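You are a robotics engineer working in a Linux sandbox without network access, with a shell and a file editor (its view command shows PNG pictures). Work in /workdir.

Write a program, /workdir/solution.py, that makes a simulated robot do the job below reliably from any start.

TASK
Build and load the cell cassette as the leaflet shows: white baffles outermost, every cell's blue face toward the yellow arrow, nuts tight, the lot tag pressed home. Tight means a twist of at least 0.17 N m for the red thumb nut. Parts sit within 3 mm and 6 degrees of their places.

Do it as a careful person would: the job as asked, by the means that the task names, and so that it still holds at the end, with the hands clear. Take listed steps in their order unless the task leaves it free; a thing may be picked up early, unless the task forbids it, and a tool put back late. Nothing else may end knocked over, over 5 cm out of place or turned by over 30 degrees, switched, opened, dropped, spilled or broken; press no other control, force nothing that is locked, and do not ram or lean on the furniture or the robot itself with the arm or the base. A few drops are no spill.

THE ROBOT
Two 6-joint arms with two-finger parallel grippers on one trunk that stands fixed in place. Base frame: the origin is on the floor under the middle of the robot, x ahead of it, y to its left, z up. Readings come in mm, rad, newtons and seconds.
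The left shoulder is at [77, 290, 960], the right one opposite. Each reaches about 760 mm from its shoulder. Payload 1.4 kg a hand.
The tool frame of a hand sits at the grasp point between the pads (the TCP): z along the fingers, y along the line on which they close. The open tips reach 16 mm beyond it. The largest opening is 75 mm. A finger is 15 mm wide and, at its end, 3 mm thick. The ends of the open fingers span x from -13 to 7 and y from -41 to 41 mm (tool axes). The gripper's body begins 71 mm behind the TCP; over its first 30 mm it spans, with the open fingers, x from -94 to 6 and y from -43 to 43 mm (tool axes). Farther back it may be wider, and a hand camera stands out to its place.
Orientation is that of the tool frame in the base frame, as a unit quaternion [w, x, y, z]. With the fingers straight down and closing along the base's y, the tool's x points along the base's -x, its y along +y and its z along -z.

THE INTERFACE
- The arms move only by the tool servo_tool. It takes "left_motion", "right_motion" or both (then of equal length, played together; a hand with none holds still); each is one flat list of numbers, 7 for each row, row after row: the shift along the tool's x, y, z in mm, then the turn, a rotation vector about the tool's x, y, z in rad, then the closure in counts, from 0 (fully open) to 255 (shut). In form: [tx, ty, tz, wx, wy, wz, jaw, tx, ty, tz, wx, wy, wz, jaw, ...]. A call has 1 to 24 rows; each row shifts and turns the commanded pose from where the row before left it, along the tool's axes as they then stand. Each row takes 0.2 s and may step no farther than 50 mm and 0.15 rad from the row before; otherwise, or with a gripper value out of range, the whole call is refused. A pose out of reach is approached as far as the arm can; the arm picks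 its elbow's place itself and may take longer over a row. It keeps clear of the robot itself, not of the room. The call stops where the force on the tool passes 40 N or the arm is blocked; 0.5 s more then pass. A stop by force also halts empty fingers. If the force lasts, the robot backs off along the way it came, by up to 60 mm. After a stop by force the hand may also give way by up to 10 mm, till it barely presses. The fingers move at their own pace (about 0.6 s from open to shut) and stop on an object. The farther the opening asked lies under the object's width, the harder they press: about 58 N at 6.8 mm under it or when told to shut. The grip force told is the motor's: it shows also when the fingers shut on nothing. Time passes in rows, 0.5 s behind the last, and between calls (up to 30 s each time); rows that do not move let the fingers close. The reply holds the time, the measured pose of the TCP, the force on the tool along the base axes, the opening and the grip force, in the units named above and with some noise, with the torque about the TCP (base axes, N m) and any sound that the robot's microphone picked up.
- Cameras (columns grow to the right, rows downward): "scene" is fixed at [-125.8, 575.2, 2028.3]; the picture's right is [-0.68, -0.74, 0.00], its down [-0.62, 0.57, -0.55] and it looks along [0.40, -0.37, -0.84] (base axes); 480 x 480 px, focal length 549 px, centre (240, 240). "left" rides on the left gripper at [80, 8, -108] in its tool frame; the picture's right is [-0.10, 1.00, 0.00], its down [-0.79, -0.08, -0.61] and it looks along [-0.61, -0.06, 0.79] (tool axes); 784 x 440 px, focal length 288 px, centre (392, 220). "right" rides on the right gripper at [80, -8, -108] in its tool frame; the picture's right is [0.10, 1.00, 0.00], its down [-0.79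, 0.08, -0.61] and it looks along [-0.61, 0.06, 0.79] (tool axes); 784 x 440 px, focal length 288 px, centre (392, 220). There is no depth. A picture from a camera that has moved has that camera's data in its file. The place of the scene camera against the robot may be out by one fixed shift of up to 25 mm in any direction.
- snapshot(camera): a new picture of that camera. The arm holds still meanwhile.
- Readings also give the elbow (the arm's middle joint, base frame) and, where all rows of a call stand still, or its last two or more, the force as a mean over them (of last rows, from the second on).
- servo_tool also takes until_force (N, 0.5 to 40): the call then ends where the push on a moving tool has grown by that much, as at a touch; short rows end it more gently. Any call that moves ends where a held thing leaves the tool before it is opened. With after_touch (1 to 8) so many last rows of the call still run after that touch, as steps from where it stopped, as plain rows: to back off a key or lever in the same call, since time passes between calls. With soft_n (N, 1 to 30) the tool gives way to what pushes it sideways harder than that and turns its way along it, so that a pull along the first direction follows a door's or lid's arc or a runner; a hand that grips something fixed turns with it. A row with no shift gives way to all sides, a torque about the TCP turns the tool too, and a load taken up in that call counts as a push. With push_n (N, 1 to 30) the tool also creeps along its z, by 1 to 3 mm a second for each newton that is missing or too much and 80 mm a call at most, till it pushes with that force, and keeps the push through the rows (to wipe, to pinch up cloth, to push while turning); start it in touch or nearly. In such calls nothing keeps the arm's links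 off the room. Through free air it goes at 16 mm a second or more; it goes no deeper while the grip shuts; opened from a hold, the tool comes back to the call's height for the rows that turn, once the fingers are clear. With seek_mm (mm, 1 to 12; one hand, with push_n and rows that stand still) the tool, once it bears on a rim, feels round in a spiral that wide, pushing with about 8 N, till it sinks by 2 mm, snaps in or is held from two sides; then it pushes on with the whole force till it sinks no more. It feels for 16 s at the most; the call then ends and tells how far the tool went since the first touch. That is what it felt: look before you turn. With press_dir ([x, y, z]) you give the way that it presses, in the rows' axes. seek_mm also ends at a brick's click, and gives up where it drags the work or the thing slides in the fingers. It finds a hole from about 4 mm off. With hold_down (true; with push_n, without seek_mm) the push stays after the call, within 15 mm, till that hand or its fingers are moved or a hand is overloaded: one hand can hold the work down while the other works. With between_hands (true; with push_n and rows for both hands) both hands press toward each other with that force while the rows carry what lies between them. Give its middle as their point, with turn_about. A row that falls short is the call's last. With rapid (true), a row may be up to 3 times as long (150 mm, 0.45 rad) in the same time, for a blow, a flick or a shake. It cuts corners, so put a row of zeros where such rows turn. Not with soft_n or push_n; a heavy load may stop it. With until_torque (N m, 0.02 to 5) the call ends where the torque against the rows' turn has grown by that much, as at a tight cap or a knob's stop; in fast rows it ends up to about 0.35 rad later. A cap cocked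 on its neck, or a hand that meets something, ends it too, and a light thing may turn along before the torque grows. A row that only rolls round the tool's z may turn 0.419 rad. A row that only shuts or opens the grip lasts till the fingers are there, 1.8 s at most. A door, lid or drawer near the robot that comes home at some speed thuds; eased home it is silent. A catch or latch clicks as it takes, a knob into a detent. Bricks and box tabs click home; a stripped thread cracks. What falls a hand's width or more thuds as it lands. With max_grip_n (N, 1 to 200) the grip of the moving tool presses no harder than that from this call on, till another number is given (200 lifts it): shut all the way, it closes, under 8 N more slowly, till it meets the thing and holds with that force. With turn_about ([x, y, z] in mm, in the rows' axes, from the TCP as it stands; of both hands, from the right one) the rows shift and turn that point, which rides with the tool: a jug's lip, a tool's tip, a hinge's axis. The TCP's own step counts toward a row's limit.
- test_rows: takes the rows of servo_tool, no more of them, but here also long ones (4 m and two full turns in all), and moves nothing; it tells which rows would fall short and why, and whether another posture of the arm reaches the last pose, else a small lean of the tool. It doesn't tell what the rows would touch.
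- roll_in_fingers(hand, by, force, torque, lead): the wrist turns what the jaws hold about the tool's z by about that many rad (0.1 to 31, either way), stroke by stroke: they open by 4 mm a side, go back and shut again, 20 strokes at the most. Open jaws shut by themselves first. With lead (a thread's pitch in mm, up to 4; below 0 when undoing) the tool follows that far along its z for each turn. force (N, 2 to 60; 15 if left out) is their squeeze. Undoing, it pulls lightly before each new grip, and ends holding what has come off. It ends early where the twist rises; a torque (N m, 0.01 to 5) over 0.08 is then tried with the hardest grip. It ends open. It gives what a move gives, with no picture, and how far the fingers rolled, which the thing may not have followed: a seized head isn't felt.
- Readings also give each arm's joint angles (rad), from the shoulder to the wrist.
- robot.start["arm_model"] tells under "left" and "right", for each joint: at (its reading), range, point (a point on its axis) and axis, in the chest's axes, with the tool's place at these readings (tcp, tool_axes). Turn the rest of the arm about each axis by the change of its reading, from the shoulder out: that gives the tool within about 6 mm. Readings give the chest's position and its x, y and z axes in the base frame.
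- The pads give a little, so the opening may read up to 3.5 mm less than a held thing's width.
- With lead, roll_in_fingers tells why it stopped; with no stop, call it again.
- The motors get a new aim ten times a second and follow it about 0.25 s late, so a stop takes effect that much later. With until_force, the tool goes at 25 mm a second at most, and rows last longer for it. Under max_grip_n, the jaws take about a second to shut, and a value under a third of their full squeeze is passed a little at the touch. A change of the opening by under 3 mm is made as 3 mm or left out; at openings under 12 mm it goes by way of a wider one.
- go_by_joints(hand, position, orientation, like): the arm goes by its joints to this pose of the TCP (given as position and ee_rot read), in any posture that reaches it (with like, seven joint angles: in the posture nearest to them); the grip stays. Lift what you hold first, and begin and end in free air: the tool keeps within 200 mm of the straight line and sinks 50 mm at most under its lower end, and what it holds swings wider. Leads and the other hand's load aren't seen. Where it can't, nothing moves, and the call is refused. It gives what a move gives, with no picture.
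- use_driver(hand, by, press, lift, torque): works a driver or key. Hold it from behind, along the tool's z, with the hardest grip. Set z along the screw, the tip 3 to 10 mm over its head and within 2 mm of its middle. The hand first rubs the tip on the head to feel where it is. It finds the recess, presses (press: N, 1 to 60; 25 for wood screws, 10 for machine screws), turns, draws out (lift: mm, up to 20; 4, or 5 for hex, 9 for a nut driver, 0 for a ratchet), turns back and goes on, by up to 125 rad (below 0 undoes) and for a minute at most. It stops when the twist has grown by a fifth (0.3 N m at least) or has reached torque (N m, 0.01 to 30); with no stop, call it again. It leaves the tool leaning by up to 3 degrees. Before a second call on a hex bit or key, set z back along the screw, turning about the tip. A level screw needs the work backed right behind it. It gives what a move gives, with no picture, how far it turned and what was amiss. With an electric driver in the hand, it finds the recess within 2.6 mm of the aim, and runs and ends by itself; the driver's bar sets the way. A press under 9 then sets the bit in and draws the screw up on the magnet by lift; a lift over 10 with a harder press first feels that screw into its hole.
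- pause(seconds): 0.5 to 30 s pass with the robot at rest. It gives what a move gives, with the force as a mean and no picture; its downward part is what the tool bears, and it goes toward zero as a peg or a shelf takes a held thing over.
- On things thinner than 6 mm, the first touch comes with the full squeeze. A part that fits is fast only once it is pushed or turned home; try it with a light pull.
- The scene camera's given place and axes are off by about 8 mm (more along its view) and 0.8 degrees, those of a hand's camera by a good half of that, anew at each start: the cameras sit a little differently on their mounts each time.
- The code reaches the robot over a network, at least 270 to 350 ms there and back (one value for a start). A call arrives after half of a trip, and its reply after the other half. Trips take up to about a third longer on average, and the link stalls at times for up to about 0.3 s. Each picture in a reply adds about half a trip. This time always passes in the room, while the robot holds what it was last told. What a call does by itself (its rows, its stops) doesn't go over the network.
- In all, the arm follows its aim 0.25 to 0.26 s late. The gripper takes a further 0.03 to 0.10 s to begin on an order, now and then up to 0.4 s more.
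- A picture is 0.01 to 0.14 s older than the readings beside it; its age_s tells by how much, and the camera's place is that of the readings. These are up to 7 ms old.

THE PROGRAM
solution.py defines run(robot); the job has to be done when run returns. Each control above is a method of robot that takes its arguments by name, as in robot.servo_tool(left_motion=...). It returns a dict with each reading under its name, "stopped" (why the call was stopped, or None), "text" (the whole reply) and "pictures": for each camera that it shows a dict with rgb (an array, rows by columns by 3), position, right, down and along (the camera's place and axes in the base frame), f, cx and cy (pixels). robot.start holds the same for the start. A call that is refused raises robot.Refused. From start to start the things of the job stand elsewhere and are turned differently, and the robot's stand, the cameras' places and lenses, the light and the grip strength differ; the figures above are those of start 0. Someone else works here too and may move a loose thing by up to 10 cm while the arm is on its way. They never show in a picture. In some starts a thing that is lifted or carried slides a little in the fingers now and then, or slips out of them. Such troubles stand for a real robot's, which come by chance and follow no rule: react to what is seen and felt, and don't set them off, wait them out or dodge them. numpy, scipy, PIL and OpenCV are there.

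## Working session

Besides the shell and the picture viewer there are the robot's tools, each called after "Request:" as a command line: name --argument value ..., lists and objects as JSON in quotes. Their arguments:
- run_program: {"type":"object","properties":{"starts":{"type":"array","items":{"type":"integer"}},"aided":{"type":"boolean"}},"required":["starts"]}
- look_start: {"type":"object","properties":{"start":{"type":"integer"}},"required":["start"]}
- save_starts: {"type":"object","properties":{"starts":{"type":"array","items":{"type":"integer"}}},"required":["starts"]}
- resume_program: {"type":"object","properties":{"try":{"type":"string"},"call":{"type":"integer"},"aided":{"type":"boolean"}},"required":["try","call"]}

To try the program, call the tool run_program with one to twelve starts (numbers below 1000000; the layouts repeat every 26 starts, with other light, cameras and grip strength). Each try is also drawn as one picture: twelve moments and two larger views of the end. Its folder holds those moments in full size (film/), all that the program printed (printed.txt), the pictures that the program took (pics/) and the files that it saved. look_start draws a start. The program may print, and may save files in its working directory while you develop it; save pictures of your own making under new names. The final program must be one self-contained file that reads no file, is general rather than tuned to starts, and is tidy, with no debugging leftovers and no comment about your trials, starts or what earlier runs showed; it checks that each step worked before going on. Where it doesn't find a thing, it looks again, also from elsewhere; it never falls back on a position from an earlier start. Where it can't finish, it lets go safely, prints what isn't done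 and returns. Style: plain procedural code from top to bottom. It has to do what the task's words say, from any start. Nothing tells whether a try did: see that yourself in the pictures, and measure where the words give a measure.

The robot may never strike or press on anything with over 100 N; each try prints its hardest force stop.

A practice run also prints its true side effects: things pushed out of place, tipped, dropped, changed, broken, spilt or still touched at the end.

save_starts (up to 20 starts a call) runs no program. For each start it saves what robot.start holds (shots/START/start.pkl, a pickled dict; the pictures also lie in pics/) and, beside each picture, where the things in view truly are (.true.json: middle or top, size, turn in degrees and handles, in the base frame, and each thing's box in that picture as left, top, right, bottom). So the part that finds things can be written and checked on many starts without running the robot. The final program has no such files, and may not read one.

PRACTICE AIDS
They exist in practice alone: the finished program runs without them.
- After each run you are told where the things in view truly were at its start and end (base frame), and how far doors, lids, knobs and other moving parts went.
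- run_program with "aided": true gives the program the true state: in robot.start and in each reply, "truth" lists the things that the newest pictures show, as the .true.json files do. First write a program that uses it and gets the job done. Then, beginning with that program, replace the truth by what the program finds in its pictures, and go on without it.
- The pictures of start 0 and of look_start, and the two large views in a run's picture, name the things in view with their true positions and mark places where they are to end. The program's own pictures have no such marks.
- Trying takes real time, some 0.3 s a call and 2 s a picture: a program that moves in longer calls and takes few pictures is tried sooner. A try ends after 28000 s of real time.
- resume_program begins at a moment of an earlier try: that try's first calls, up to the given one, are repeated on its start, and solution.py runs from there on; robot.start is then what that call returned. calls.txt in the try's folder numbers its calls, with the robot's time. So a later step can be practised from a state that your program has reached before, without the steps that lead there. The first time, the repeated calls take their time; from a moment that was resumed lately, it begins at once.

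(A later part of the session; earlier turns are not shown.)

```bash
cd /workdir && ls && wc -l src/*.py dev/hooks.py
```

```text
build.py
crop.py
dev
exp
fitgeo.py
geo.py
kin.py
kin0.py
lg.sh
mdl.py
mont.py
pics
runs
shots
solution.py
src
start0
top.py
v
   142 src/10_math.py
   140 src/20_shapes.py
   190 src/30_belief.py
   275 src/40_vision.py
   191 src/45_find.py
   240 src/50_motion.py
    80 src/55_survey.py
   305 src/60_plan.py
   344 src/70_skills.py
   172 src/75_arrange.py
   124 src/80_job.py
    57 dev/hooks.py
  2260 total
```

```bash
cd /workdir && cat src/10_math.py src/20_shapes.py src/30_belief.py
```

```text
"""Builds and loads the cell cassette.

Every part has a small model made of convex solids. The hand cameras fit these models to the edges
and colours in their pictures, and one Kalman filter keeps the poses of the parts together with the
errors of the arms and of the camera mounts. Lengths are in mm, angles in rad unless they say
otherwise, and a pose is a 4 x 4 matrix.
"""
import contextlib
import itertools
import math

import cv2
import numpy as np
from scipy.optimize import linear_sum_assignment
from scipy.spatial import ConvexHull
from scipy.spatial.transform import Rotation

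HANDS = ("left", "right")
SIDE = {"left": 1, "right": -1}
OTHER = {"left": "right", "right": "left"}
TABLE = 740.0
DEG = math.pi / 180
X, Y, Z = 0, 1, 2
rng = np.random.default_rng(0)


# ---------------------------------------------------------------- poses

def frame(rot, at):
    m = np.eye(4)
    m[:3, :3], m[:3, 3] = rot, at
    return m


def shift(x=0.0, y=0.0, z=0.0):
    m = np.eye(4)
    m[:3, 3] = x, y, z
    return m


def turn(axis, angle):
    i, j = (axis + 1) % 3, (axis + 2) % 3
    m = np.eye(4)
    m[i, i] = m[j, j] = math.cos(angle)
    m[j, i] = math.sin(angle)
    m[i, j] = -m[j, i]
    return m


def on_table(x, y, yaw):
    return shift(x, y, TABLE) @ turn(Z, yaw)


def inverse(m):
    return frame(m[:3, :3].T, -m[:3, :3].T @ m[:3, 3])


def carry(m, points):
    return np.asarray(points, float) @ m[:3, :3].T + m[:3, 3]


def twist(v):
    """The pose that shifts by v[:3] and turns by the rotation vector v[3:]."""
    return frame(cv2.Rodrigues(np.array(v[3:], float))[0], v[:3])


def untwist(m):
    return np.r_[m[:3, 3], Rotation.from_matrix(m[:3, :3]).as_rotvec()]


def adjoint(m):
    """Carries a small twist from the frame m into the frame in which m is given."""
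    a = np.zeros((6, 6))
    a[:3, :3] = a[3:, 3:] = m[:3, :3]
    a[:3, 3:] = np.cross(m[:3, 3], m[:3, :3].T).T
    return a


def heading(m):
    return math.atan2(m[1, 0], m[0, 0])


def wrap(angle):
    return (angle + math.pi) % (2 * math.pi) - math.pi


def norm(v, axis=-1):
    return np.linalg.norm(v, axis=axis)


def spread(mm, degrees):
    """Standard deviations of a twist, from one or three shifts and one or three turns."""
    return np.r_[np.broadcast_to(mm, 3), np.broadcast_to(degrees, 3) * DEG]


DOWN = turn(Y, math.pi)


def tool_at(x, y, z, azimuth=0.0, lean=0.0):
    """A tool pose whose fingers lean from straight down toward the azimuth, away from the camera."""
    return shift(x, y, z) @ turn(Z, azimuth) @ turn(Y, -lean) @ DOWN


# ---------------------------------------------------------------- kinematics

UPPER_ARM, FOREARM, FOREARM_BEND = 264.0, math.hypot(245, 60), math.atan2(60, 245)
LOWEST = np.array([-2.0, -1.3, 0.42, -1.38, 0.2, -1.92])
HIGHEST = np.array([2.4, 1.9, 2.8, 1.40, 2.94, 1.92])


def forward(hand, q):
    """The pose of the TCP as the robot reckons it from the six joints."""
    s = SIDE[hand]
    return (shift(60, 300 * s, 960) @ turn(Z, -s * q[0]) @ shift(20) @ turn(Y, q[1]) @ shift(z=UPPER_ARM)
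            @ turn(Y, q[2] - math.pi / 2) @ shift(245, 0, 60) @ turn(Y, q[3] - math.pi / 2) @ shift(z=-74)
            @ turn(X, s * (q[4] - math.pi / 2)) @ turn(Z, s * q[5]) @ DOWN @ shift(44, 0, 166.3))


def backward(hand, tool):
    """The joints for one or many poses of the TCP. Beyond reach the elbow comes out below its straight angle."""
    s = SIDE[hand]
    tx, tz = np.moveaxis(tool[..., :3, 0], -1, 0), np.moveaxis(tool[..., :3, 2], -1, 0)
    wx, wy, wz = np.moveaxis(tool[..., :3, :] @ (-44, 0, -166.3, 1) - (60, 300 * s, 960), -1, 0)
    azimuth = np.arctan2(wy, wx)
    ca, sa = np.cos(azimuth), np.sin(azimuth)
    side = np.arcsin(np.clip(ca * tz[1] - sa * tz[0], -1, 1))
    pitch = np.arctan2(ca * tz[0] + sa * tz[1], -tz[2])
    cp, sp = np.cos(pitch), np.sin(pitch)
    out, up = np.hypot(wx, wy) - 74 * sp - 20, wz + 74 * cp
    cosine = (out ** 2 + up ** 2 - UPPER_ARM ** 2 - FOREARM ** 2) / (2 * UPPER_ARM * FOREARM)
    bend = np.arccos(np.clip(cosine, -1, 1))
    shoulder = np.arctan2(out, up) - np.arctan2(FOREARM * np.sin(bend), UPPER_ARM + FOREARM * np.cos(bend))
    elbow = bend + FOREARM_BEND - np.maximum(0, cosine - 1)
    level = np.array([-cp * ca, -cp * sa, -sp])
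    roll = np.arctan2((tx * np.cross(tz, level, axis=0)).sum(0), (tx * level).sum(0))
    return np.stack([-s * azimuth, shoulder, elbow, math.pi - pitch - shoulder - elbow,
                     math.pi / 2 + s * side, -s * roll], -1)


def leeway(q):
    """How far the joints stay inside their working range."""
    return np.minimum(q - LOWEST, HIGHEST - q).min(-1)


# ---------------------------------------------------------------- models

COLOURS = ("dark", "white", "teal", "red", "yellow", "blue", "table", "grey")


def box(x0, x1, y0, y1, z0, z1):
    return list(itertools.product((x0, x1), (y0, y1), (z0, z1)))


def slab(x, y, z0, z1):
    return box(-x, x, -y, y, z0, z1)


def tooth(x0, x1, y0, y1, z0, z1, cut0, cut1, rise):
    """A box whose top edges at both x ends are chamfered."""
    return box(x0, x1, y0, y1, z0, z1 - rise) + [(x, y, z1) for x in (x0 + cut0, x1 - cut1) for y in (y0, y1)]


def across(points):
    return [(y, x, z) for x, y, z in points]


def circle(x, y, z, radius, n=24):
    return [(x + radius * math.cos(a), y + radius * math.sin(a), z) for a in np.arange(n) * 2 * math.pi / n]


def rod(x, radius, z0, z1, n=24):
    return circle(x, 0, z0, radius, n) + circle(x, 0, z1, radius, n)


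def teeth(y0, y1, z0, z1, end=100.0, bevel=3):
    """A row of teeth that leaves nine slots."""
    return [tooth(max(22 * k + 2.5, -end), min(22 * k + 19.5, end), y0, y1, z0, z1,
                  3 if k > -5 else bevel, 3 if k < 4 else bevel, 4) for k in range(-5, 5)]


def inside(planes, points, margin=1e-6):
    return (points @ planes[:, :3].T + planes[:, 3] < margin).all(1)


def skin(points, gap):
    """Points all over the surface of a convex solid, about a gap apart."""
    hull = ConvexHull(np.array(points, float))
    found = []
    for a, b, c in hull.points[hull.simplices]:
        n = math.ceil(max(norm(a - b), norm(b - c), norm(c - a)) / gap * 2)
        i, j = np.tril_indices(n + 1)
        found.append(a + np.outer(i / n, b - a) + np.outer(j / n, c - b))
    found = np.concatenate([hull.points] + found)
    return found[np.unique((found / gap).round(), axis=0, return_index=True)[1]]


def model(solids, marks=(), step=4.0, sharp=0.85):
    """Prepares a model from convex solids and drawn outlines, each given as (points, colour).

    A colour may be a dict by face normal. The edges are sampled; each sample has a probe inside
    both of its faces, where the picture should show that face's colour.
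    """
    hulls = [ConvexHull(np.array(points, float)) for points, _ in solids]
    planes = [np.unique(hull.equations.round(7), axis=0) for hull in hulls]
    lines = []
    for hull, (_, colour) in zip(hulls, solids):
        for i, j in np.ndindex(hull.neighbors.shape):
            other = hull.neighbors[i, j]
            normals = hull.equations[[i, other], :3]
            if other > i and normals[0] @ normals[1] < 0.99999:
                a, b = hull.points[np.delete(hull.simplices[i], j)]
                inward = np.cross(normals, b - a) / norm(b - a)
                inward *= -np.sign((inward * normals[::-1]).sum(1))[:, None]
                paint = [colour.get(tuple(n.round().astype(int))) if isinstance(colour, dict) else colour
                         for n in normals]
                inward *= np.minimum(((hull.points - a) @ inward.T).max(0) / 2, 7)[:, None]
                lines.append((a, b, normals, inward, paint, False))
    for points, colour in marks:
        points = np.array(points, float)
        for a, b in zip(points, np.roll(points, -1, 0)):
            inward = 2 * np.cross((0, 0, 1), b - a) / norm(b - a)
            lines.append((a, b, np.eye(3)[[2, 2]], np.array([inward, inward]), [colour, None], True))
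    rows = []
    for a, b, normals, inward, paint, drawn in lines:
        n = max(1, round(norm(b - a) / step))
        paint = [COLOURS.index(c) if c else -1 for c in paint]
        rows += [(a + (b - a) * (k + 0.5) / n, (b - a) / n, normals, inward, paint, drawn) for k in range(n)]
    at, along, normals, inward, paint, drawn = (np.array(column) for column in zip(*rows))
    ring = [at + 0.2 * (math.cos(a) * normals[:, 0] + math.sin(a) * inward[:, 0] / norm(inward[:, :1]))
            for a in np.arange(24) * math.pi / 12 + 0.01]
    buried = sum(np.any([inside(p, r) for p in planes], 0).astype(int) for r in ring)
    smooth = ~drawn & ((normals[:, 0] * normals[:, 1]).sum(1) > sharp)
    keep = drawn | (buried < 12) | (~smooth & (buried > 12) & (buried < 23))
    probes = at[:, None] + inward
    covered = np.any([inside(p, (probes + 0.2 * normals).reshape(-1, 3)) for p in planes], 0)
    paint[covered.reshape(-1, 2)] = -1
    boxes = np.array([(hull.min_bound, hull.max_bound) for hull in hulls])
    return {"at": at[keep], "along": along[keep], "normals": normals[keep], "probes": probes[keep],
            "paint": paint[keep], "smooth": smooth[keep], "planes": planes, "boxes": boxes,
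            "low": boxes.min((0, 1)), "high": boxes.max((0, 1)), "solids": [hull.points for hull in hulls],
            "skin": np.concatenate([skin(hull.points, 2.5 * step) for hull in hulls])}


def base_model():
    solids = [(box(-156, 130, -84, 84, 0, 10), "dark"), (box(-156, -126, -84, 84, 10, 16), "dark")]
    for k in (-1, 1):
        solids += [(t, None) for t in teeth(35 * k, 45 * k, 10, 20)]
        solids.append((rod(STUD * k, 3, 10, STUD_TOP - 0.9, 16), None))
        for x in (-STUD, STUD):
            solids.append((tooth(x + 6.5, x + 11.5, 48 * k, 72 * k, 10, 16, 2.5, 0, 3), None))
            solids.append((tooth(x - 11.5, x - 6.5, 48 * k, 72 * k, 10, 16, 0, 2.5, 3), None))
    label = [(-154, -5, 16.1), (-128, -5, 16.1), (-128, 45.4, 16.1), (-154, 45.4, 16.1)]
    return model(solids, [(label, "yellow"), (circle(*TAG_HOLE, 16.1, 4.4, 12), None)])


def finger_model(k):
    """A finger whose pad lies in the plane y = 0 and whose back is on the side k."""
    knuckle = [(9.2, 6.2 * k, -15.1), (9.2, 0, -15.1), (-20.9, 0, -7.4)]
    tip = [(8.2, 1.8 * k, 12.7), (8.2, 0, 12.7), (-3, 2 * k, 14.9), (-3, 0, 14.9), (-16.8, 0, -0.5), (-16.8, 3 * k, -0.5)]
    root = [(9.1, 22.1 * k, -52.8), (-50, 0, -52), (9.1, 22.1 * k, -61.7), (9.2, 0, -61.7), (-57, 0, -61.7),
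            (-57, 22.1 * k, -61.7)]
    return model([(tip + knuckle, "dark"), (knuckle + root, "dark")], step=2, sharp=-2)


STUD, STUD_TOP, PITCH, TAG_HOLE = 114.0, 101.0, 22.0, (-141.3, -55.3)
UP, FRONT, BACK = (0, 0, 1), (-1, 0, 0), (1, 0, 0)
MODELS = {
    "base": base_model(),
    "rack": model([(slab(104, 70, 0, 8), "dark")] + [(t, None) for k in (-1, 1) for t in teeth(40 * k, 50 * k, 8, 30, bevel=0)]),
    "stand": model([(slab(45, 60, 0, 8), "dark")] + [(box(x + 6.5 * i, x + 12.5 * i, 28 * k, 52 * k, 8, 23.5), "dark")
                                                     for x, i, k in itertools.product((-27, 27), (-1, 1), (-1, 1))]),
    "block": model([(slab(18, 18, 0, 16), "dark")], [(circle(0, 0, 16.1, 4.9, 12), None)], step=3),
    "end plate": model([(solid, {UP: "white"}) for solid in (
        slab(6, 84, 0, 44), across(tooth(-65, 65, -6, 6, 44, 66, 2, 2, 3)), across(tooth(76, 84, -6, 6, 44, 66, 2, 0, 3)),
        across(tooth(-84, -76, -6, 6, 44, 66, 0, 2, 3)))], [(circle(0, 0, 66.1, 3.8, 12), None)], step=3),
    "comb": model([(solid, "teal") for solid in [box(-124, 124, -8.9, 0.6, 0, 14)] + teeth(0.6, 9, 0, 14, 101.5)], step=3),
    "cell": model([(slab(1.5, 64, 0, 64), {UP: "white", FRONT: "blue", BACK: "grey"})], step=3),
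    "baffle": model([(slab(1.5, 64, 0, 64), {UP: "white", FRONT: "grey", BACK: "grey"})], step=3),
    "bar": model([(slab(128, 11, 0, 10), "dark")], [(circle(k * STUD, 0, 10.1, 3.8, 12), None) for k in (-1, 1)]),
    "nut": model([(rod(0, 12.5, 5, 14), "red"), (rod(0, 6.5, 0, 5, 16), None)], [(circle(0, 0, 14.1, 3.7, 12), None)], step=3),
    "tag": model([(rod(0, 8.4, 0.3, 13.7), "yellow"), (rod(0, 3.8, -9, 0.3, 16) + circle(0, 0, -10, 3, 16), "yellow")], step=2),
}


# ---------------------------------------------------------------- what is known, and how well

parent, local, shape, place_in_state = {}, {}, {}, {}
arm_error = {hand: np.zeros(15) for hand in HANDS}
joints, seen_from, table_colour, listed_mount, listed_shift = {}, {}, {}, {}, {}
state = {"cov": np.zeros((0, 0))}
ARM_SPREAD = np.r_[np.full(6, 3.5 * DEG), np.full(3, 2 * DEG), spread(40, 0.5)]
ARM_MISFIT = spread(1.0, 0.2)


def joint_error(q, e):
    """By how much the links stand off the joint readings q, through offsets and sag."""
    upper, fore = np.sin(q[..., 1:2]) - 0.5, np.sin(q[..., 1:2] + q[..., 2:3] - FOREARM_BEND) - 0.9
    return e[:6] + upper * (0, e[6], 0, 0, 0, 0) + fore * (0, e[7], e[8], 0, 0, 0)


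def trunk_error(e):
    return shift(60, 0, 960) @ twist(e[9:]) @ shift(-60, 0, -960)


def true_tool(hand, q, error=None):
    """Where the TCP truly is at these joint readings."""
    e = arm_error[hand] if error is None else error
    return trunk_error(e) @ forward(hand, q + joint_error(q, e))


def joints_for(hand, tool):
    """The joint readings at which the TCP is truly at this pose, or at each of many."""
    e = arm_error[hand]
    q = links = backward(hand, inverse(trunk_error(e)) @ tool @ inverse(local[hand]))
    for _ in range(3):
        q = links - joint_error(q, e)
    q[..., 2] -= 5 * np.maximum(0, FOREARM_BEND + 0.08 - links[..., 2])
    return q


def set_joints(hand, q):
    joints[hand] = q
    local[hand + " arm"] = true_tool(hand, q)


def world(name):
    return local[name] if parent[name] is None else world(parent[name]) @ local[name]


def lineage(name):
    return [] if name is None else [name] + lineage(parent[name])


def family(name):
    """The things that are modelled and ride on this one, itself included."""
    return [n for n in shape if name in lineage(n)]


def put(name, holder, pose, sigma=0.0, about=None):
    """Sets a thing's pose in its holder's frame and forgets what was known of it."""
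    if name not in place_in_state:
        size, n = (15 if name.endswith(" arm") else 6), len(state["cov"])
        place_in_state[name] = slice(n, n + size)
        state["cov"] = np.pad(state["cov"], (0, size))
    parent[name], local[name] = holder, pose
    state["cov"][place_in_state[name], :] = state["cov"][:, place_in_state[name]] = 0
    loosen(name, sigma, about)


def loosen(name, sigma, about=None):
    """Adds uncertainty to a thing, along its own axes or those of a frame given in the world."""
    part = place_in_state[name]
    added = np.eye(part.stop - part.start) * np.square(sigma)
    if about is not None:
        a = adjoint(inverse(world(name)) @ about)
        added = a @ added @ a.T
    state["cov"][part, part] += added


def loosen_on_table(name, mm, degrees):
    loosen(name, spread((mm, mm, 0.1), (0.03, 0.03, degrees)), shift(*world(name)[:3, 3]))


def remember():
    return dict(local), dict(arm_error), state["cov"].copy()


def restore(memory):
    local.update(memory[0])
    arm_error.update(memory[1])
    state["cov"] = memory[2].copy()


def nudge(step):
    for name, part in place_in_state.items():
        if name.endswith(" arm"):
            hand = name.split()[0]
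            arm_error[hand] = arm_error[hand] + step[part]
            set_joints(hand, joints[hand])
        elif step[part].any():
            local[name] = local[name] @ twist(step[part])


def arm_jacobian(hand):
    back = inverse(local[hand + " arm"])
    columns = []
    for e in np.eye(15) * 1e-5:
        d = back @ true_tool(hand, joints[hand], arm_error[hand] + e)
        columns.append(np.r_[d[:3, 3], d[2, 1], d[0, 2], d[1, 0]] / 1e-5)
    return np.array(columns).T


def arm_jacobians():
    return {hand + " arm": arm_jacobian(hand) for hand in HANDS}


def sensitivity(name, eye, arms):
    """How each number of the state moves a thing against a camera, as a twist in the thing's frame."""
    a, back = np.zeros((6, len(state["cov"]))), inverse(world(name))
    for sign, leaf in ((1, name), (-1, eye)):
        for node in lineage(leaf):
            block = sign * adjoint(back @ world(node))
            a[:, place_in_state[node]] += block @ arms[node] if node in arms else block
    return a


def tie(name, eye, arms):
    """Lets a thing's place on the table share the doubt about the camera that it was read from."""
    level, part = adjoint(inverse(world(name)) @ shift(*world(name)[:3, 3])), place_in_state[name]
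    f = np.eye(len(state["cov"]))
    f[part] -= level @ np.diag([1, 1, 0, 0, 0, 1]) @ np.linalg.inv(level) @ sensitivity(name, eye, arms)
    state["cov"] = f @ state["cov"] @ f.T


def set_opening(hand, width):
    for k, name in ((1, " finger a"), (-1, " finger b")):
        local[hand + name] = shift(y=k * SIDE[hand] * width / 2)


def kind(name):
    return name.rstrip(" 0123456789")


def add(name, holder, pose, sigma=0.0, body=None):
    shape[name] = body or MODELS[kind(name)]
    put(name, holder, pose, sigma)


def hand_over(name, holder, sigma):
    """Lets a thing ride on another holder, or on none, from where it is now."""
    put(name, holder, world(name) if holder is None else inverse(world(holder)) @ world(name), sigma)


def usual_joints(hand):
    return backward(hand, tool_at(400, 220 * SIDE[hand], 860))


def doubt_arm(hand, share):
    """An arm's errors may turn the tool by degrees, but they shift the TCP only a little."""
    put(hand + " arm", None, np.eye(4), share * ARM_SPREAD)
    set_joints(hand, usual_joints(hand))
    part = place_in_state[hand + " arm"]
    cov, slope = state["cov"][part, part], arm_jacobian(hand)[:3]
    cov -= cov @ slope.T @ np.linalg.solve(slope @ cov @ slope.T + (7 * share) ** 2 * np.eye(3), slope @ cov)


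def recentre():
    """Shifts and turns all that is known so that both TCPs are about where the robot reads them."""
    believed = np.array([true_tool(hand, usual_joints(hand))[:3, 3] for hand in HANDS])
    dx, dy, _ = believed[0] - believed[1]
    move = shift(400) @ turn(Z, math.atan2(dx, dy)) @ shift(*-believed.mean(0)[:2])
    for hand in HANDS:
        e = arm_error[hand]
        arm_error[hand] = np.r_[e[:9], untwist(shift(-60, 0, -960) @ move @ trunk_error(e) @ shift(60, 0, 960))]
        doubt_arm(hand, 0.4)
    for name in shape:
        if parent[name] is None:
            put(name, None, move @ local[name])
            loosen_on_table(name, 8, 2)


def add_hand(hand):
    s = SIDE[hand]
    doubt_arm(hand, 1.0)
    put(hand, hand + " arm", np.eye(4))
    put(hand + " eye", hand, listed_mount[hand], spread((5, 5, 7), 0.6))
    add(hand + " finger a", hand, np.eye(4), body=finger_model(s))
    add(hand + " finger b", hand, np.eye(4), body=finger_model(-s))
    add(hand + " carriage", hand + " finger a", np.eye(4), body=model([(box(-50, 10, -37 * s, 23 * s, -77, -62), None)]))
    add(hand + " body", hand, np.eye(4), body=model([(box(-94, 9, -43, 43, -240, -73), None),
                                                     (box(9, 85, 2 * s, 14 * s, -128, -114), None)], step=5))
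    add(hand + " camera", hand + " eye", np.eye(4), body=model([(slab(14, 14, -26, -2), None)]))
```

```bash
cd /workdir && cat src/40_vision.py src/45_find.py
```

```text
# ---------------------------------------------------------------- pictures

def camera_pose(hand, picture):
    u, _, v = np.linalg.svd(np.array([picture["right"], picture["down"], picture["along"]]).T)
    return frame(u @ v, picture["position"] - listed_shift[hand])


def distances(mask):
    return cv2.distanceTransform((~mask).astype(np.uint8), cv2.DIST_L2, 3).clip(0, 1000)


def learn_table_colour(view):
    """The bare table has the commonest of the bright colours in the work area."""
    spots = np.array(list(itertools.product(range(340, 640, 8), range(-480, 480, 8), [TABLE])))
    uv = project(view, carry(inverse(world(view["hand"] + " eye")), spots)).astype(int)
    uv = uv[in_picture(view, uv)]
    pixels = view["image"][uv[:, 1], uv[:, 0]]
    pixels = pixels[pixels[:, 1:].min(1) > 0.6 * np.percentile(pixels[:, 1:].min(1), 95)]
    table_colour[view["hand"]] = np.median(pixels[pixels[:, 2] >= pixels[:, 0]], 0)


def colour_masks(view):
    """Sorts the pixels by their colour against that of the table, in the order of COLOURS."""
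    c = np.log((view["image"] + 8) / (table_colour[view["hand"]] + 8))
    light, warm, green = c.mean(2), c[..., 0] - c[..., 2], c[..., 1] - (c[..., 0] + c[..., 2]) / 2
    bare = (abs(warm) < 0.12) & (abs(green) < 0.07) & (light > -0.6)
    nearby = [cv2.blur(cv2.blur(layer.astype(np.float32), (81, 81)), (81, 81)) for layer in (light * bare, bare)]
    light = light - nearby[0] / (nearby[1] + 0.01)
    neutral = (warm > 0.1) & (warm < 0.75) & (abs(green) < 0.2)
    return [(light < -0.75) | (neutral & (light < -0.08)), neutral & (light > -0.08), (green > 0.2) & (warm < 0.1),
            (warm > 0.65) & (green < -0.17), (warm > 0.9) & (green > 0.2),
            (light < -0.4) & (warm < 0.05) & (green < -0.05), bare, neutral]


def make_view(hand, picture, width):
    """Takes in a picture: the distance of each pixel to edges of eight directions and to each colour."""
    image = cv2.GaussianBlur(picture["rgb"].astype(np.float32), (0, 0), 0.7)
    view = {"hand": hand, "image": image, "width": width, "f": picture["f"], "anchored": False,
            "centre": np.array([picture["cx"], picture["cy"]]) - 0.5,
            "joints": backward(hand, camera_pose(hand, picture) @ inverse(listed_mount[hand]))}
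    stand_at(view)
    if hand not in table_colour:
        learn_table_colour(view)
    view["floor"] = 0.35 * float(table_colour[hand].mean())
    scale = (1 / (cv2.blur(image.mean(2), (5, 5)) + view["floor"]))[..., None] / 4
    gx, gy = cv2.Sobel(image, cv2.CV_32F, 1, 0) * scale, cv2.Sobel(image, cv2.CV_32F, 0, 1) * scale
    view["faint"] = max(0.03, 3 * float(np.median(np.sqrt((gx ** 2 + gy ** 2).sum(2)))))
    edges = cv2.Canny((gx * 4000).astype(np.int16), (gy * 4000).astype(np.int16),
                      2400 * view["faint"], 4000 * view["faint"], L2gradient=True) > 0
    angle = np.arctan2(2 * (gx * gy).sum(2), (gx ** 2 - gy ** 2).sum(2))[edges]
    maps = []
    for k in range(8):
        alike = edges.copy()
        alike[edges] = abs(wrap(angle - k * math.pi / 4)) < 0.75
        maps.append(distances(alike))
    view["maps"] = np.array(maps + [distances(mask) for mask in colour_masks(view)])
    return view


def stand_at(view):
    """Puts the arm where it took the picture. Its unmodelled error fades as the posture changes."""
    hand = view["hand"]
    kept = math.exp(-norm(view["joints"] - seen_from.get(hand, 9)) / 0.6)
    part = place_in_state[hand]
    state["cov"][part, :] *= kept
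    state["cov"][:, part] *= kept
    local[hand] = twist(untwist(local[hand]) * kept)
    loosen(hand, ARM_MISFIT * math.sqrt(1.02 - kept ** 2))
    seen_from[hand] = view["joints"]
    set_joints(hand, view["joints"])
    set_opening(hand, view["width"])


def project(view, points):
    return points[..., :2] / np.maximum(points[..., 2:], 5) * view["f"] + view["centre"]


def tangents(points, along):
    t = along[..., :2] * points[..., 2:] - points[..., :2] * along[..., 2:]
    return t / (norm(t)[..., None] + 1e-9)


def in_picture(view, uv, border=4):
    height, width = view["image"].shape[:2]
    return (uv[..., 0] > border) & (uv[..., 0] < width - border - 1) & (uv[..., 1] > border) \
        & (uv[..., 1] < height - border - 1)


def behind(body, points, eye, margin):
    """Which points a model hides from the eye, all in the model's frame."""
    hidden = np.zeros(len(points), bool)
    with np.errstate(divide="ignore", invalid="ignore"):
        ends = (np.array([body["low"] - 2, body["high"] + 2])[:, None] - points) / (eye - points)
        near = np.flatnonzero(np.maximum(ends.min(0).max(1), 0) < np.minimum(ends.max(0).min(1), 1))
        points = points[near]
        for planes in body["planes"] if len(near) else ():
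            rate = planes[:, :3] @ (eye - points).T
            t = (margin - planes[:, 3:] - planes[:, :3] @ points.T) / rate
            hidden[near] |= np.where(rate < 0, t, 0).max(0).clip(0) < np.where(rate >= 0, t, 1).min(0).clip(None, 1)
    return hidden


def unhidden(name, points, eye, blockers):
    """The indices of those points of a thing that none of the blockers hides from the point eye."""
    k, pose = np.arange(len(points)), world(name)
    for other in blockers:
        if len(k):
            back = inverse(world(other))
            k = k[~behind(shape[other], carry(back @ pose, points[k]), carry(back, eye), -0.05 if other == name else 0.7)]
    return k


def exposed(name, eye, blockers, view=None):
    """The edge samples of a thing that show from the point eye, and the colour probes beside them."""
    m, pose = shape[name], world(name)
    rays = carry(inverse(pose), eye) - m["at"]
    facing = (m["normals"] * rays[:, None]).sum(2) / norm(rays)[:, None]
    k = np.flatnonzero(np.where(m["smooth"], facing.prod(1) < 0, facing.max(1) > 0))
    if view:
        points = carry(inverse(world(view["hand"] + " eye")) @ pose, m["at"][k])
        k = k[(points[:, 2] > 15) & in_picture(view, project(view, points))]
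    k = k[unhidden(name, m["at"][k], eye, blockers)]
    painted = (m["paint"][k] >= 0) & (facing[k] > 0.33)
    probes = m["probes"][k][painted]
    shown = unhidden(name, probes, eye, blockers)
    return {"at": m["at"][k], "along": m["along"][k], "probes": probes[shown], "paint": m["paint"][k][painted][shown]}


def visible(view, name):
    return exposed(name, world(view["hand"] + " eye")[:3, 3], shape, view)


def closeness(view, sample, rots, ats, blur, ignored=None):
    """For many poses in the camera's frame: how near the samples fall to fitting edges and colours."""
    rots = rots.transpose(0, 2, 1).astype(np.float32)
    points = sample["at"].astype(np.float32) @ rots + ats[:, None].astype(np.float32)
    t = tangents(points, sample["along"].astype(np.float32) @ rots)
    direction = np.round(np.arctan2(t[..., 0], -t[..., 1]) * 8 / math.pi).astype(int) % 8
    probes = sample["probes"].astype(np.float32) @ rots + ats[:, None].astype(np.float32)
    scores = []
    for where, layer in ((points, direction), (probes, 8 + sample["paint"])):
        if where.shape[1]:
            uv = project(view, where).round().astype(int)
            usable = in_picture(view, uv, 0)
            u, v = uv[..., 0] * usable, uv[..., 1] * usable
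            if ignored is not None:
                usable &= ~ignored[v, u]
            scores.append(np.where(usable, 1 / (1 + (view["maps"][layer, v, u] / blur) ** 2), 0.3).mean(1))
    return np.mean(scores, 0)


def thinned(sample, count):
    edge = rng.permutation(len(sample["at"]))[:count]
    probe = rng.permutation(len(sample["paint"]))[:count // 2]
    return {key: values[edge if key in ("at", "along") else probe] for key, values in sample.items()}


def gathered(pose, samples):
    """The samples of several things in one frame."""
    parts = []
    for name, s in samples.items():
        m = inverse(pose) @ world(name)
        parts.append((carry(m, s["at"]), s["along"] @ m[:3, :3].T, carry(m, s["probes"]), s["paint"]))
    return dict(zip(("at", "along", "probes", "paint"), map(np.concatenate, zip(*parts))))


def search(view, sample, seen, cov):
    """The twist within the uncertainty cov that lays the samples best onto the picture."""
    values, vectors = np.linalg.eigh(cov)
    root = vectors * np.sqrt(values.clip(0))
    sample = thinned(sample, 240)
    start = project(view, carry(seen, sample["at"]))
    reach = math.sqrt(sum(np.median(norm(project(view, carry(seen @ twist(c), sample["at"])) - start)) ** 2
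                          for c in root.T))
    count = int(min(1200, 100 + 50 * reach))
    best, size = np.zeros((1, 6)), 1.2
    while size * reach > 0.7:
        draws = np.r_[best, best[rng.integers(len(best), size=count)] + size * rng.normal(size=(count, 6))]
        steps = draws @ root.T
        score = closeness(view, sample, seen[:3, :3] @ Rotation.from_rotvec(steps[:, 3:]).as_matrix(),
                          carry(seen, steps[:, :3]), max(1.5, 0.3 * size * reach)) - 0.003 * (draws ** 2).sum(1)
        best = draws[np.argsort(-score)[:count // 16]]
        size *= 0.65
    return root @ best[0]


def edge_offsets(view, uv, t, reach):
    """Looks across each projected edge for the nearest good step in the picture: offset, strength and contrast.

    Blur moves a step toward its darker side by about a pixel times the contrast; that is taken off.
    """
    n = np.c_[-t[:, 1], t[:, 0]]
    s = np.arange(-2 * reach - 1.5, 2 * reach + 1.6, 0.5)
    strip = 0
    for aside in (-1.2, 0, 1.2):
        at = ((uv + aside * t)[:, None] + s[:, None] * n[:, None]).astype(np.float32)
        strip = strip + cv2.remap(view["image"], at, None, cv2.INTER_LINEAR, borderMode=cv2.BORDER_REPLICATE) / 3
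    rise = norm(strip[:, 4:] - strip[:, :-4])
    strength = rise[:, 1:-1] / (strip[:, 3:-3].mean(2) + view["floor"]) / view["faint"]
    peak = (rise[:, 1:-1] > rise[:, :-2]) & (rise[:, 1:-1] >= rise[:, 2:]) & (strength > 0.8)
    merit = peak * np.sqrt(strength) * np.exp(-0.5 * (s[3:-3] / reach) ** 2)
    i, j = np.arange(len(uv)), merit.argmax(1)
    a, b, c = rise[i, j], rise[i, j + 1], rise[i, j + 2]
    before, after = strip[i, j].mean(1), strip[i, j + 6].mean(1)
    contrast = (before - after) / (before + after + 10)
    return s[j + 3] + 0.25 * (a - c) / np.minimum(a - 2 * b + c, -1e-6) - contrast, strength[i, j] * peak[i, j], contrast


def evidence(view, sample, seen, reach):
    """What the edges say about a thing's pose: information matrix, pull, and how well they agree.

    The edges of the worst of the three directions count for half of that, so that a shift along a
    long thing shows. Blur lets a thing look a little larger or smaller, so its size tells its
    distance only roughly.
    """
    points, along = carry(seen, sample["at"]), sample["along"] @ seen[:3, :3].T
    uv, t = project(view, points), tangents(points, along)
    length = norm(project(view, points + along) - uv)
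    offset, strength, contrast = edge_offsets(view, uv, t, reach)
    n = np.c_[-t[:, 1], t[:, 0]]
    pull = np.c_[n, -(n * points[:, :2]).sum(1) / points[:, 2]] * view["f"] / points[:, 2:] @ seen[:3, :3]
    jac = np.c_[pull, np.cross(sample["at"], pull)]
    weight = np.minimum(length / 12, 1) * np.minimum(strength / 3, 1) / (1 + (offset / (0.6 * reach)) ** 2) ** 2 / 0.3
    met, axis = length * ((strength > 0) & (abs(offset) < 1.1)), abs(sample["along"]).argmax(1)
    agree = (met.sum() / length.sum() + ((np.bincount(axis, met) + 13) / (np.bincount(axis, length) + 15)).min()) / 2
    swell = (n * (uv - uv.mean(0))).sum(1) / (norm(uv - uv.mean(0)).mean() + 1)
    jac = np.c_[jac, 0.25 * swell, 0.4 * contrast]
    info, pull = jac.T @ (jac * weight[:, None]), jac.T @ (weight * offset)
    gain = info[:6, 6:] @ np.linalg.inv(info[6:, 6:] + np.eye(2))
    return info[:6, :6] - gain @ info[6:, :6], pull[:6] - gain @ pull[6:], agree, length.sum()


def fit(view, names):
    """Fits things that move together, the first leading, and updates the state.

    Returns for each: the share of its edges that are met, that of its colours, and its edges' length.
    """
    hand = view["hand"]
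    eye = hand + " eye"
    result = {name: (0.0, 0.0, 0.0) for name in names}
    sample = gathered(world(names[0]), {name: visible(view, name) for name in names})
    if len(sample["at"]) < 8:
        return result
    cov = state["cov"]
    a = sensitivity(names[0], eye, arm_jacobians())
    doubt = a @ cov @ a.T + np.diag(spread(0.05, 0.01) ** 2)
    moved = cov @ a.T @ np.linalg.solve(doubt, search(view, sample, inverse(world(eye)) @ world(names[0]), doubt))
    nudge(moved)
    for i, reach in enumerate((3.0, 2.2, 1.6, 1.2, 1.2)):
        if i in (0, 3):
            samples = {name: s for name in names for s in [visible(view, name)] if len(s["at"]) > 3}
            arms = arm_jacobians()
            slopes = {name: sensitivity(name, eye, arms) for name in samples}
        info, pull = np.zeros_like(cov), np.zeros(len(cov))
        for name, s in samples.items():
            seen = inverse(world(eye)) @ world(name)
            h, g, agree, length = evidence(view, s, seen, reach)
            info += slopes[name].T @ h @ slopes[name]
            pull += slopes[name].T @ g
            uv = project(view, carry(seen, s["probes"])).round().astype(int)
            k = in_picture(view, uv, 0)
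            shaded = np.where(s["paint"][k] == COLOURS.index("white"), COLOURS.index("grey"), s["paint"][k])
            coloured = (view["maps"][8 + shaded, uv[k, 1], uv[k, 0]] < 1.2).mean() if k.sum() > 3 else agree
            result[name] = (agree, coloured, length)
        used = np.flatnonzero(info.any(0))
        info = info[np.ix_(used, used)]
        gain = cov[:, used] @ np.linalg.inv(np.eye(len(used)) + info @ cov[np.ix_(used, used)])
        step = gain @ (pull[used] + info @ moved[used]) - moved
        nudge(step)
        moved += step
    cov = cov - gain @ info @ cov[used]
    state["cov"] = (cov + cov.T) / 2
    return result


# ---------------------------------------------------------------- finding things on the table

LYING = {"tag": shift(z=8.5) @ turn(Y, math.pi / 2) @ shift(z=-7)}
PLATES = [f"cell {k}" for k in range(1, 8)] + ["baffle 1", "baffle 2"]
CONTENTS = {"rack": {name: shift(PITCH * (k - 4), 0, 8) for k, name in enumerate(PLATES)},
            "stand": {"end plate 1": shift(-27, 0, 8), "end plate 2": shift(27, 0, 8)}}
THINGS = ["base", "rack", "stand", "comb 1", "comb 2", "bar", "nut 1", "nut 2", "tag", "block"]
IN_SLOT = spread((0.3, 1.5, 0.2), (0.1, 0.7, 0.3))
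IN_GRIP = spread((1.0, 0.15, 1.0), (0.4, 1.0, 0.4))
leaflet = []


def rating(result):
    """The agreement of edges and colours over several things, and the length of their edges in pixels."""
    edges, colours, length = np.array(list(result.values())).T
    return (0.6 * edges + 0.4 * colours) @ length / (length.sum() + 1e-6), length.sum()


def unsettle(view, name, doubt):
    """Allows for a thing having moved in the ways that are open to it, and the camera until it is anchored."""
    if parent[name] is None:
        loosen_on_table(name, 3 * doubt, 1.5 * doubt)
        loosen(view["hand"], spread(2, 0.4) * min(doubt, 3) * (not view["anchored"]))
    elif parent[name] in HANDS:
        loosen(name, IN_GRIP * 2 * doubt, world(parent[name]))
    else:
        loosen(name, spread(1.2, 1.0) * doubt)


def confirm(view, name):
    """Fits a thing with what it holds, looking farther off while the fit is poor, and keeps a good result.

    A farther fit must be clearly better. Returns whether the thing is there, or None if too little of it shows.
    """
    start, needed, best = remember(), 0.0, None
    for doubt in (0, 1, 4):
        unsettle(view, name, doubt)
        quality, length = rating(fit(view, with_contents(name)))
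        note("  fit", name, doubt, quality, length) if length else 0
        if quality > 0.68 + 0.02 * doubt and length > 25 and length * (quality - 0.5) > needed:
            needed, best = length * (quality - 0.47) + 6, remember()
        restore(start)
        if length <= 25 and not doubt:
            return None
        if best and quality > 0.85:
            break
    restore(best or start)
    view["anchored"] |= bool(best) and parent[name] is None and length > 200
    return bool(best)


def taken_pixels(view, but):
    """The part of the picture that known things and the hands take up."""
    mask = np.zeros(view["image"].shape[:2], np.uint8)
    for name in set(shape) - set(but):
        for solid in shape[name]["solids"]:
            points = carry(inverse(world(view["hand"] + " eye")) @ world(name), solid)
            if points[:, 2].min() > 5:
                cv2.fillConvexPoly(mask, cv2.convexHull(project(view, points).round().astype(np.int32)), 1)
    return cv2.dilate(mask, np.ones((3, 3))) > 0


def table_points(view, uv, height):
    """Where the rays through these pixels meet the level planes at these heights."""
    camera = world(view["hand"] + " eye")
    rays = np.c_[(uv - view["centre"]) / view["f"], np.ones(len(uv))] @ camera[:3, :3].T
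    return camera[:3, 3] + rays * ((height - camera[2, 3]) / np.minimum(rays[:, 2], -1e-3))[:, None]


def likely_places(view, sample, taken):
    """The few places (x, y, yaw) on the table at which the samples best explain the free pixels."""
    back = inverse(world(view["hand"] + " eye"))
    places = []
    for colour in np.unique(sample["paint"]):
        pixels = np.argwhere((view["maps"][8 + colour] == 0) & ~taken)[:, ::-1]
        probes = sample["probes"][sample["paint"] == colour]
        probes = probes[rng.integers(len(probes), size=len(pixels))]
        at = table_points(view, pixels, TABLE + probes[:, 2])
        k = np.flatnonzero((at[:, 0] > 150) & (at[:, 0] < 800) & (abs(at[:, 1]) < 750))
        if len(k) > 5:
            k, yaw = rng.choice(k, 3000), rng.uniform(-math.pi, math.pi, 3000)
            off = (probes[k, 0] + 1j * probes[k, 1]) * np.exp(1j * yaw)
            places.append(np.c_[at[k, 0] - off.real, at[k, 1] - off.imag, yaw])
    if not places:
        return []
    places, sample = np.concatenate(places), thinned(sample, 160)
    radius = norm(sample["at"][:, :2]).max()
    size = max(0.06 * radius, 2.5)
    for count in (40, 24, 12, 8, 5):
        rots = back[:3, :3] @ Rotation.from_rotvec(np.outer(places[:, 2], UP)).as_matrix()
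        ats = carry(back, np.c_[places[:, :2], np.full(len(places), TABLE)])
        score, best = closeness(view, sample, rots, ats, max(1.5, 0.6 * size), taken), []
        while len(best) < count and score.max() > 0:
            best.append(places[score.argmax()])
            apart = norm(places[:, :2] - best[-1][:2]) + radius * abs(wrap(places[:, 2] - best[-1][2]))
            score[apart < 6 + 0.08 * radius] = 0
        places = np.repeat(best, 60, 0)
        places[np.arange(len(places)) % 60 > 0] += rng.normal(size=(59 * len(best), 3)) * (size, size, size / radius)
        size *= 0.65
    return best + [place + (0, 0, math.pi) for place in best[:2]]


def stands_free(view, name):
    """The share of bare table among the free pixels just round a thing."""
    outline = taken_pixels(view, set(shape) - set(family(name))).astype(np.uint8)
    ring = (cv2.dilate(outline, np.ones((9, 9))) > cv2.dilate(outline, np.ones((5, 5)))) & ~taken_pixels(view, ())
    return (view["maps"][8 + COLOURS.index("table")][ring] < 1.2).mean() if ring.any() else 0.0


def find(view, name, within=np.inf):
    """Searches the picture for a thing on the table, with what it holds, this far from where it was."""
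    known, memory, holder = name in shape, remember(), parent.get(name)
    if not known:
        add(name, None, np.eye(4))
        for part, pose in CONTENTS.get(name, {}).items():
            add(part, name, pose, IN_SLOT)
    names, before = with_contents(name), world(name)[:2, 3]
    rest = LYING.get(kind(name), np.eye(4))
    put(name, None, rest)
    sample = gathered(np.eye(4), {n: exposed(n, (0, 0, 1e6), names) for n in names})
    whole = norm(sample["along"]).sum()
    fresh, best, arms = remember(), (0.0, None), arm_jacobians()
    for x, y, yaw in likely_places(view, sample, taken_pixels(view, names)):
        if norm(before - (x, y)) > within:
            continue
        restore(fresh)
        put(name, None, on_table(x, y, yaw) @ rest)
        tie(name, view["hand"] + " eye", arms)
        loosen_on_table(name, 4, 250 / norm(sample["at"][:, :2]).max())
        quality, length = rating(fit(view, names))
        share = length / whole * norm(world(name)[:3, 3] - world(view["hand"] + " eye")[:3, 3]) / view["f"]
        free = stands_free(view, name)
        note("find", name, x, y, yaw / DEG, quality, share, free)
        if quality > 0.8 and share > 0.45 and free > 0.65 and quality + 0.3 * free > best[0]:
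            best = quality + 0.3 * free, remember()
    if best[1]:
        restore(best[1])
    elif known:
        parent[name] = holder
        restore(memory)
    else:
        restore(fresh)
        for n in names:
            del shape[n]
    return bool(best[1])


def with_contents(name):
    return [name] + [n for n in family(name) if n != name]


def take_in(view):
    """Sets the camera by the known things in its picture, the clearest first. Returns what was confirmed."""
    roots = [name for name in shape if parent[name] is None]
    eye = world(view["hand"] + " eye")[:3, 3]
    roots.sort(key=lambda name: -len(visible(view, name)["at"]) / norm(world(name)[:3, 3] - eye))
    return {name: confirm(view, name) for name in roots}


def mark_leaflet(view):
    """Notes where something white that is no part stands on the table, as the leaflet does."""
    white = (view["maps"][8 + COLOURS.index("white")] == 0) & ~taken_pixels(view, ())
    white = cv2.morphologyEx(white.astype(np.uint8), cv2.MORPH_OPEN, np.ones((5, 5))) > 0
    feet = table_points(view, np.argwhere(white & (view["maps"][8 + COLOURS.index("table")] < 4))[:, ::-1], TABLE)
    leaflet.extend(feet[(feet[:, 0] > 560) & (feet[:, 0] < 860) & (abs(feet[:, 1]) < 450), :2])


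def count_blue(view):
    """For both faces of the plate in each slot of the rack: how many spots look blue, and how many show."""
    tally, camera = np.zeros((9, 2, 2)), world(view["hand"] + " eye")
    eye = carry(inverse(world("rack")), camera[:3, 3])
    for slot, (face, k) in itertools.product(range(9), enumerate((-1, 1))):
        spots = np.array(list(itertools.product([PITCH * (slot - 4) + 4.5 * k], range(-54, 55, 9), range(30, 67, 4))))
        if (eye - spots[0])[0] * k > 0.2 * norm(eye - spots[0]):
            spots = spots[unhidden("rack", spots, camera[:3, 3], shape)]
            uv = project(view, carry(inverse(camera) @ world("rack"), spots)).round().astype(int)
            u, v = uv[in_picture(view, uv)].T
            tally[slot, face] = (view["maps"][8 + COLOURS.index("blue"), v, u] < 1.2).sum(), len(u)
    return tally


def sort_plates(tally):
    """The seven plates with a blue face are the cells. Returns whether the colours were clear."""
    blue = tally[..., 0] / (tally[..., 1] + 5)
    order = np.argsort(-blue.max(1))
    note("blue", blue.T.ravel())
    for name, slot in zip(PLATES, order):
        put(name, "rack", shift(PITCH * (slot - 4), 0, 8) @ turn(Z, math.pi * blue[slot].argmax()), IN_SLOT)
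    return blue[order[6]].max() > 2 * blue[order[7]].max() + 0.1
```

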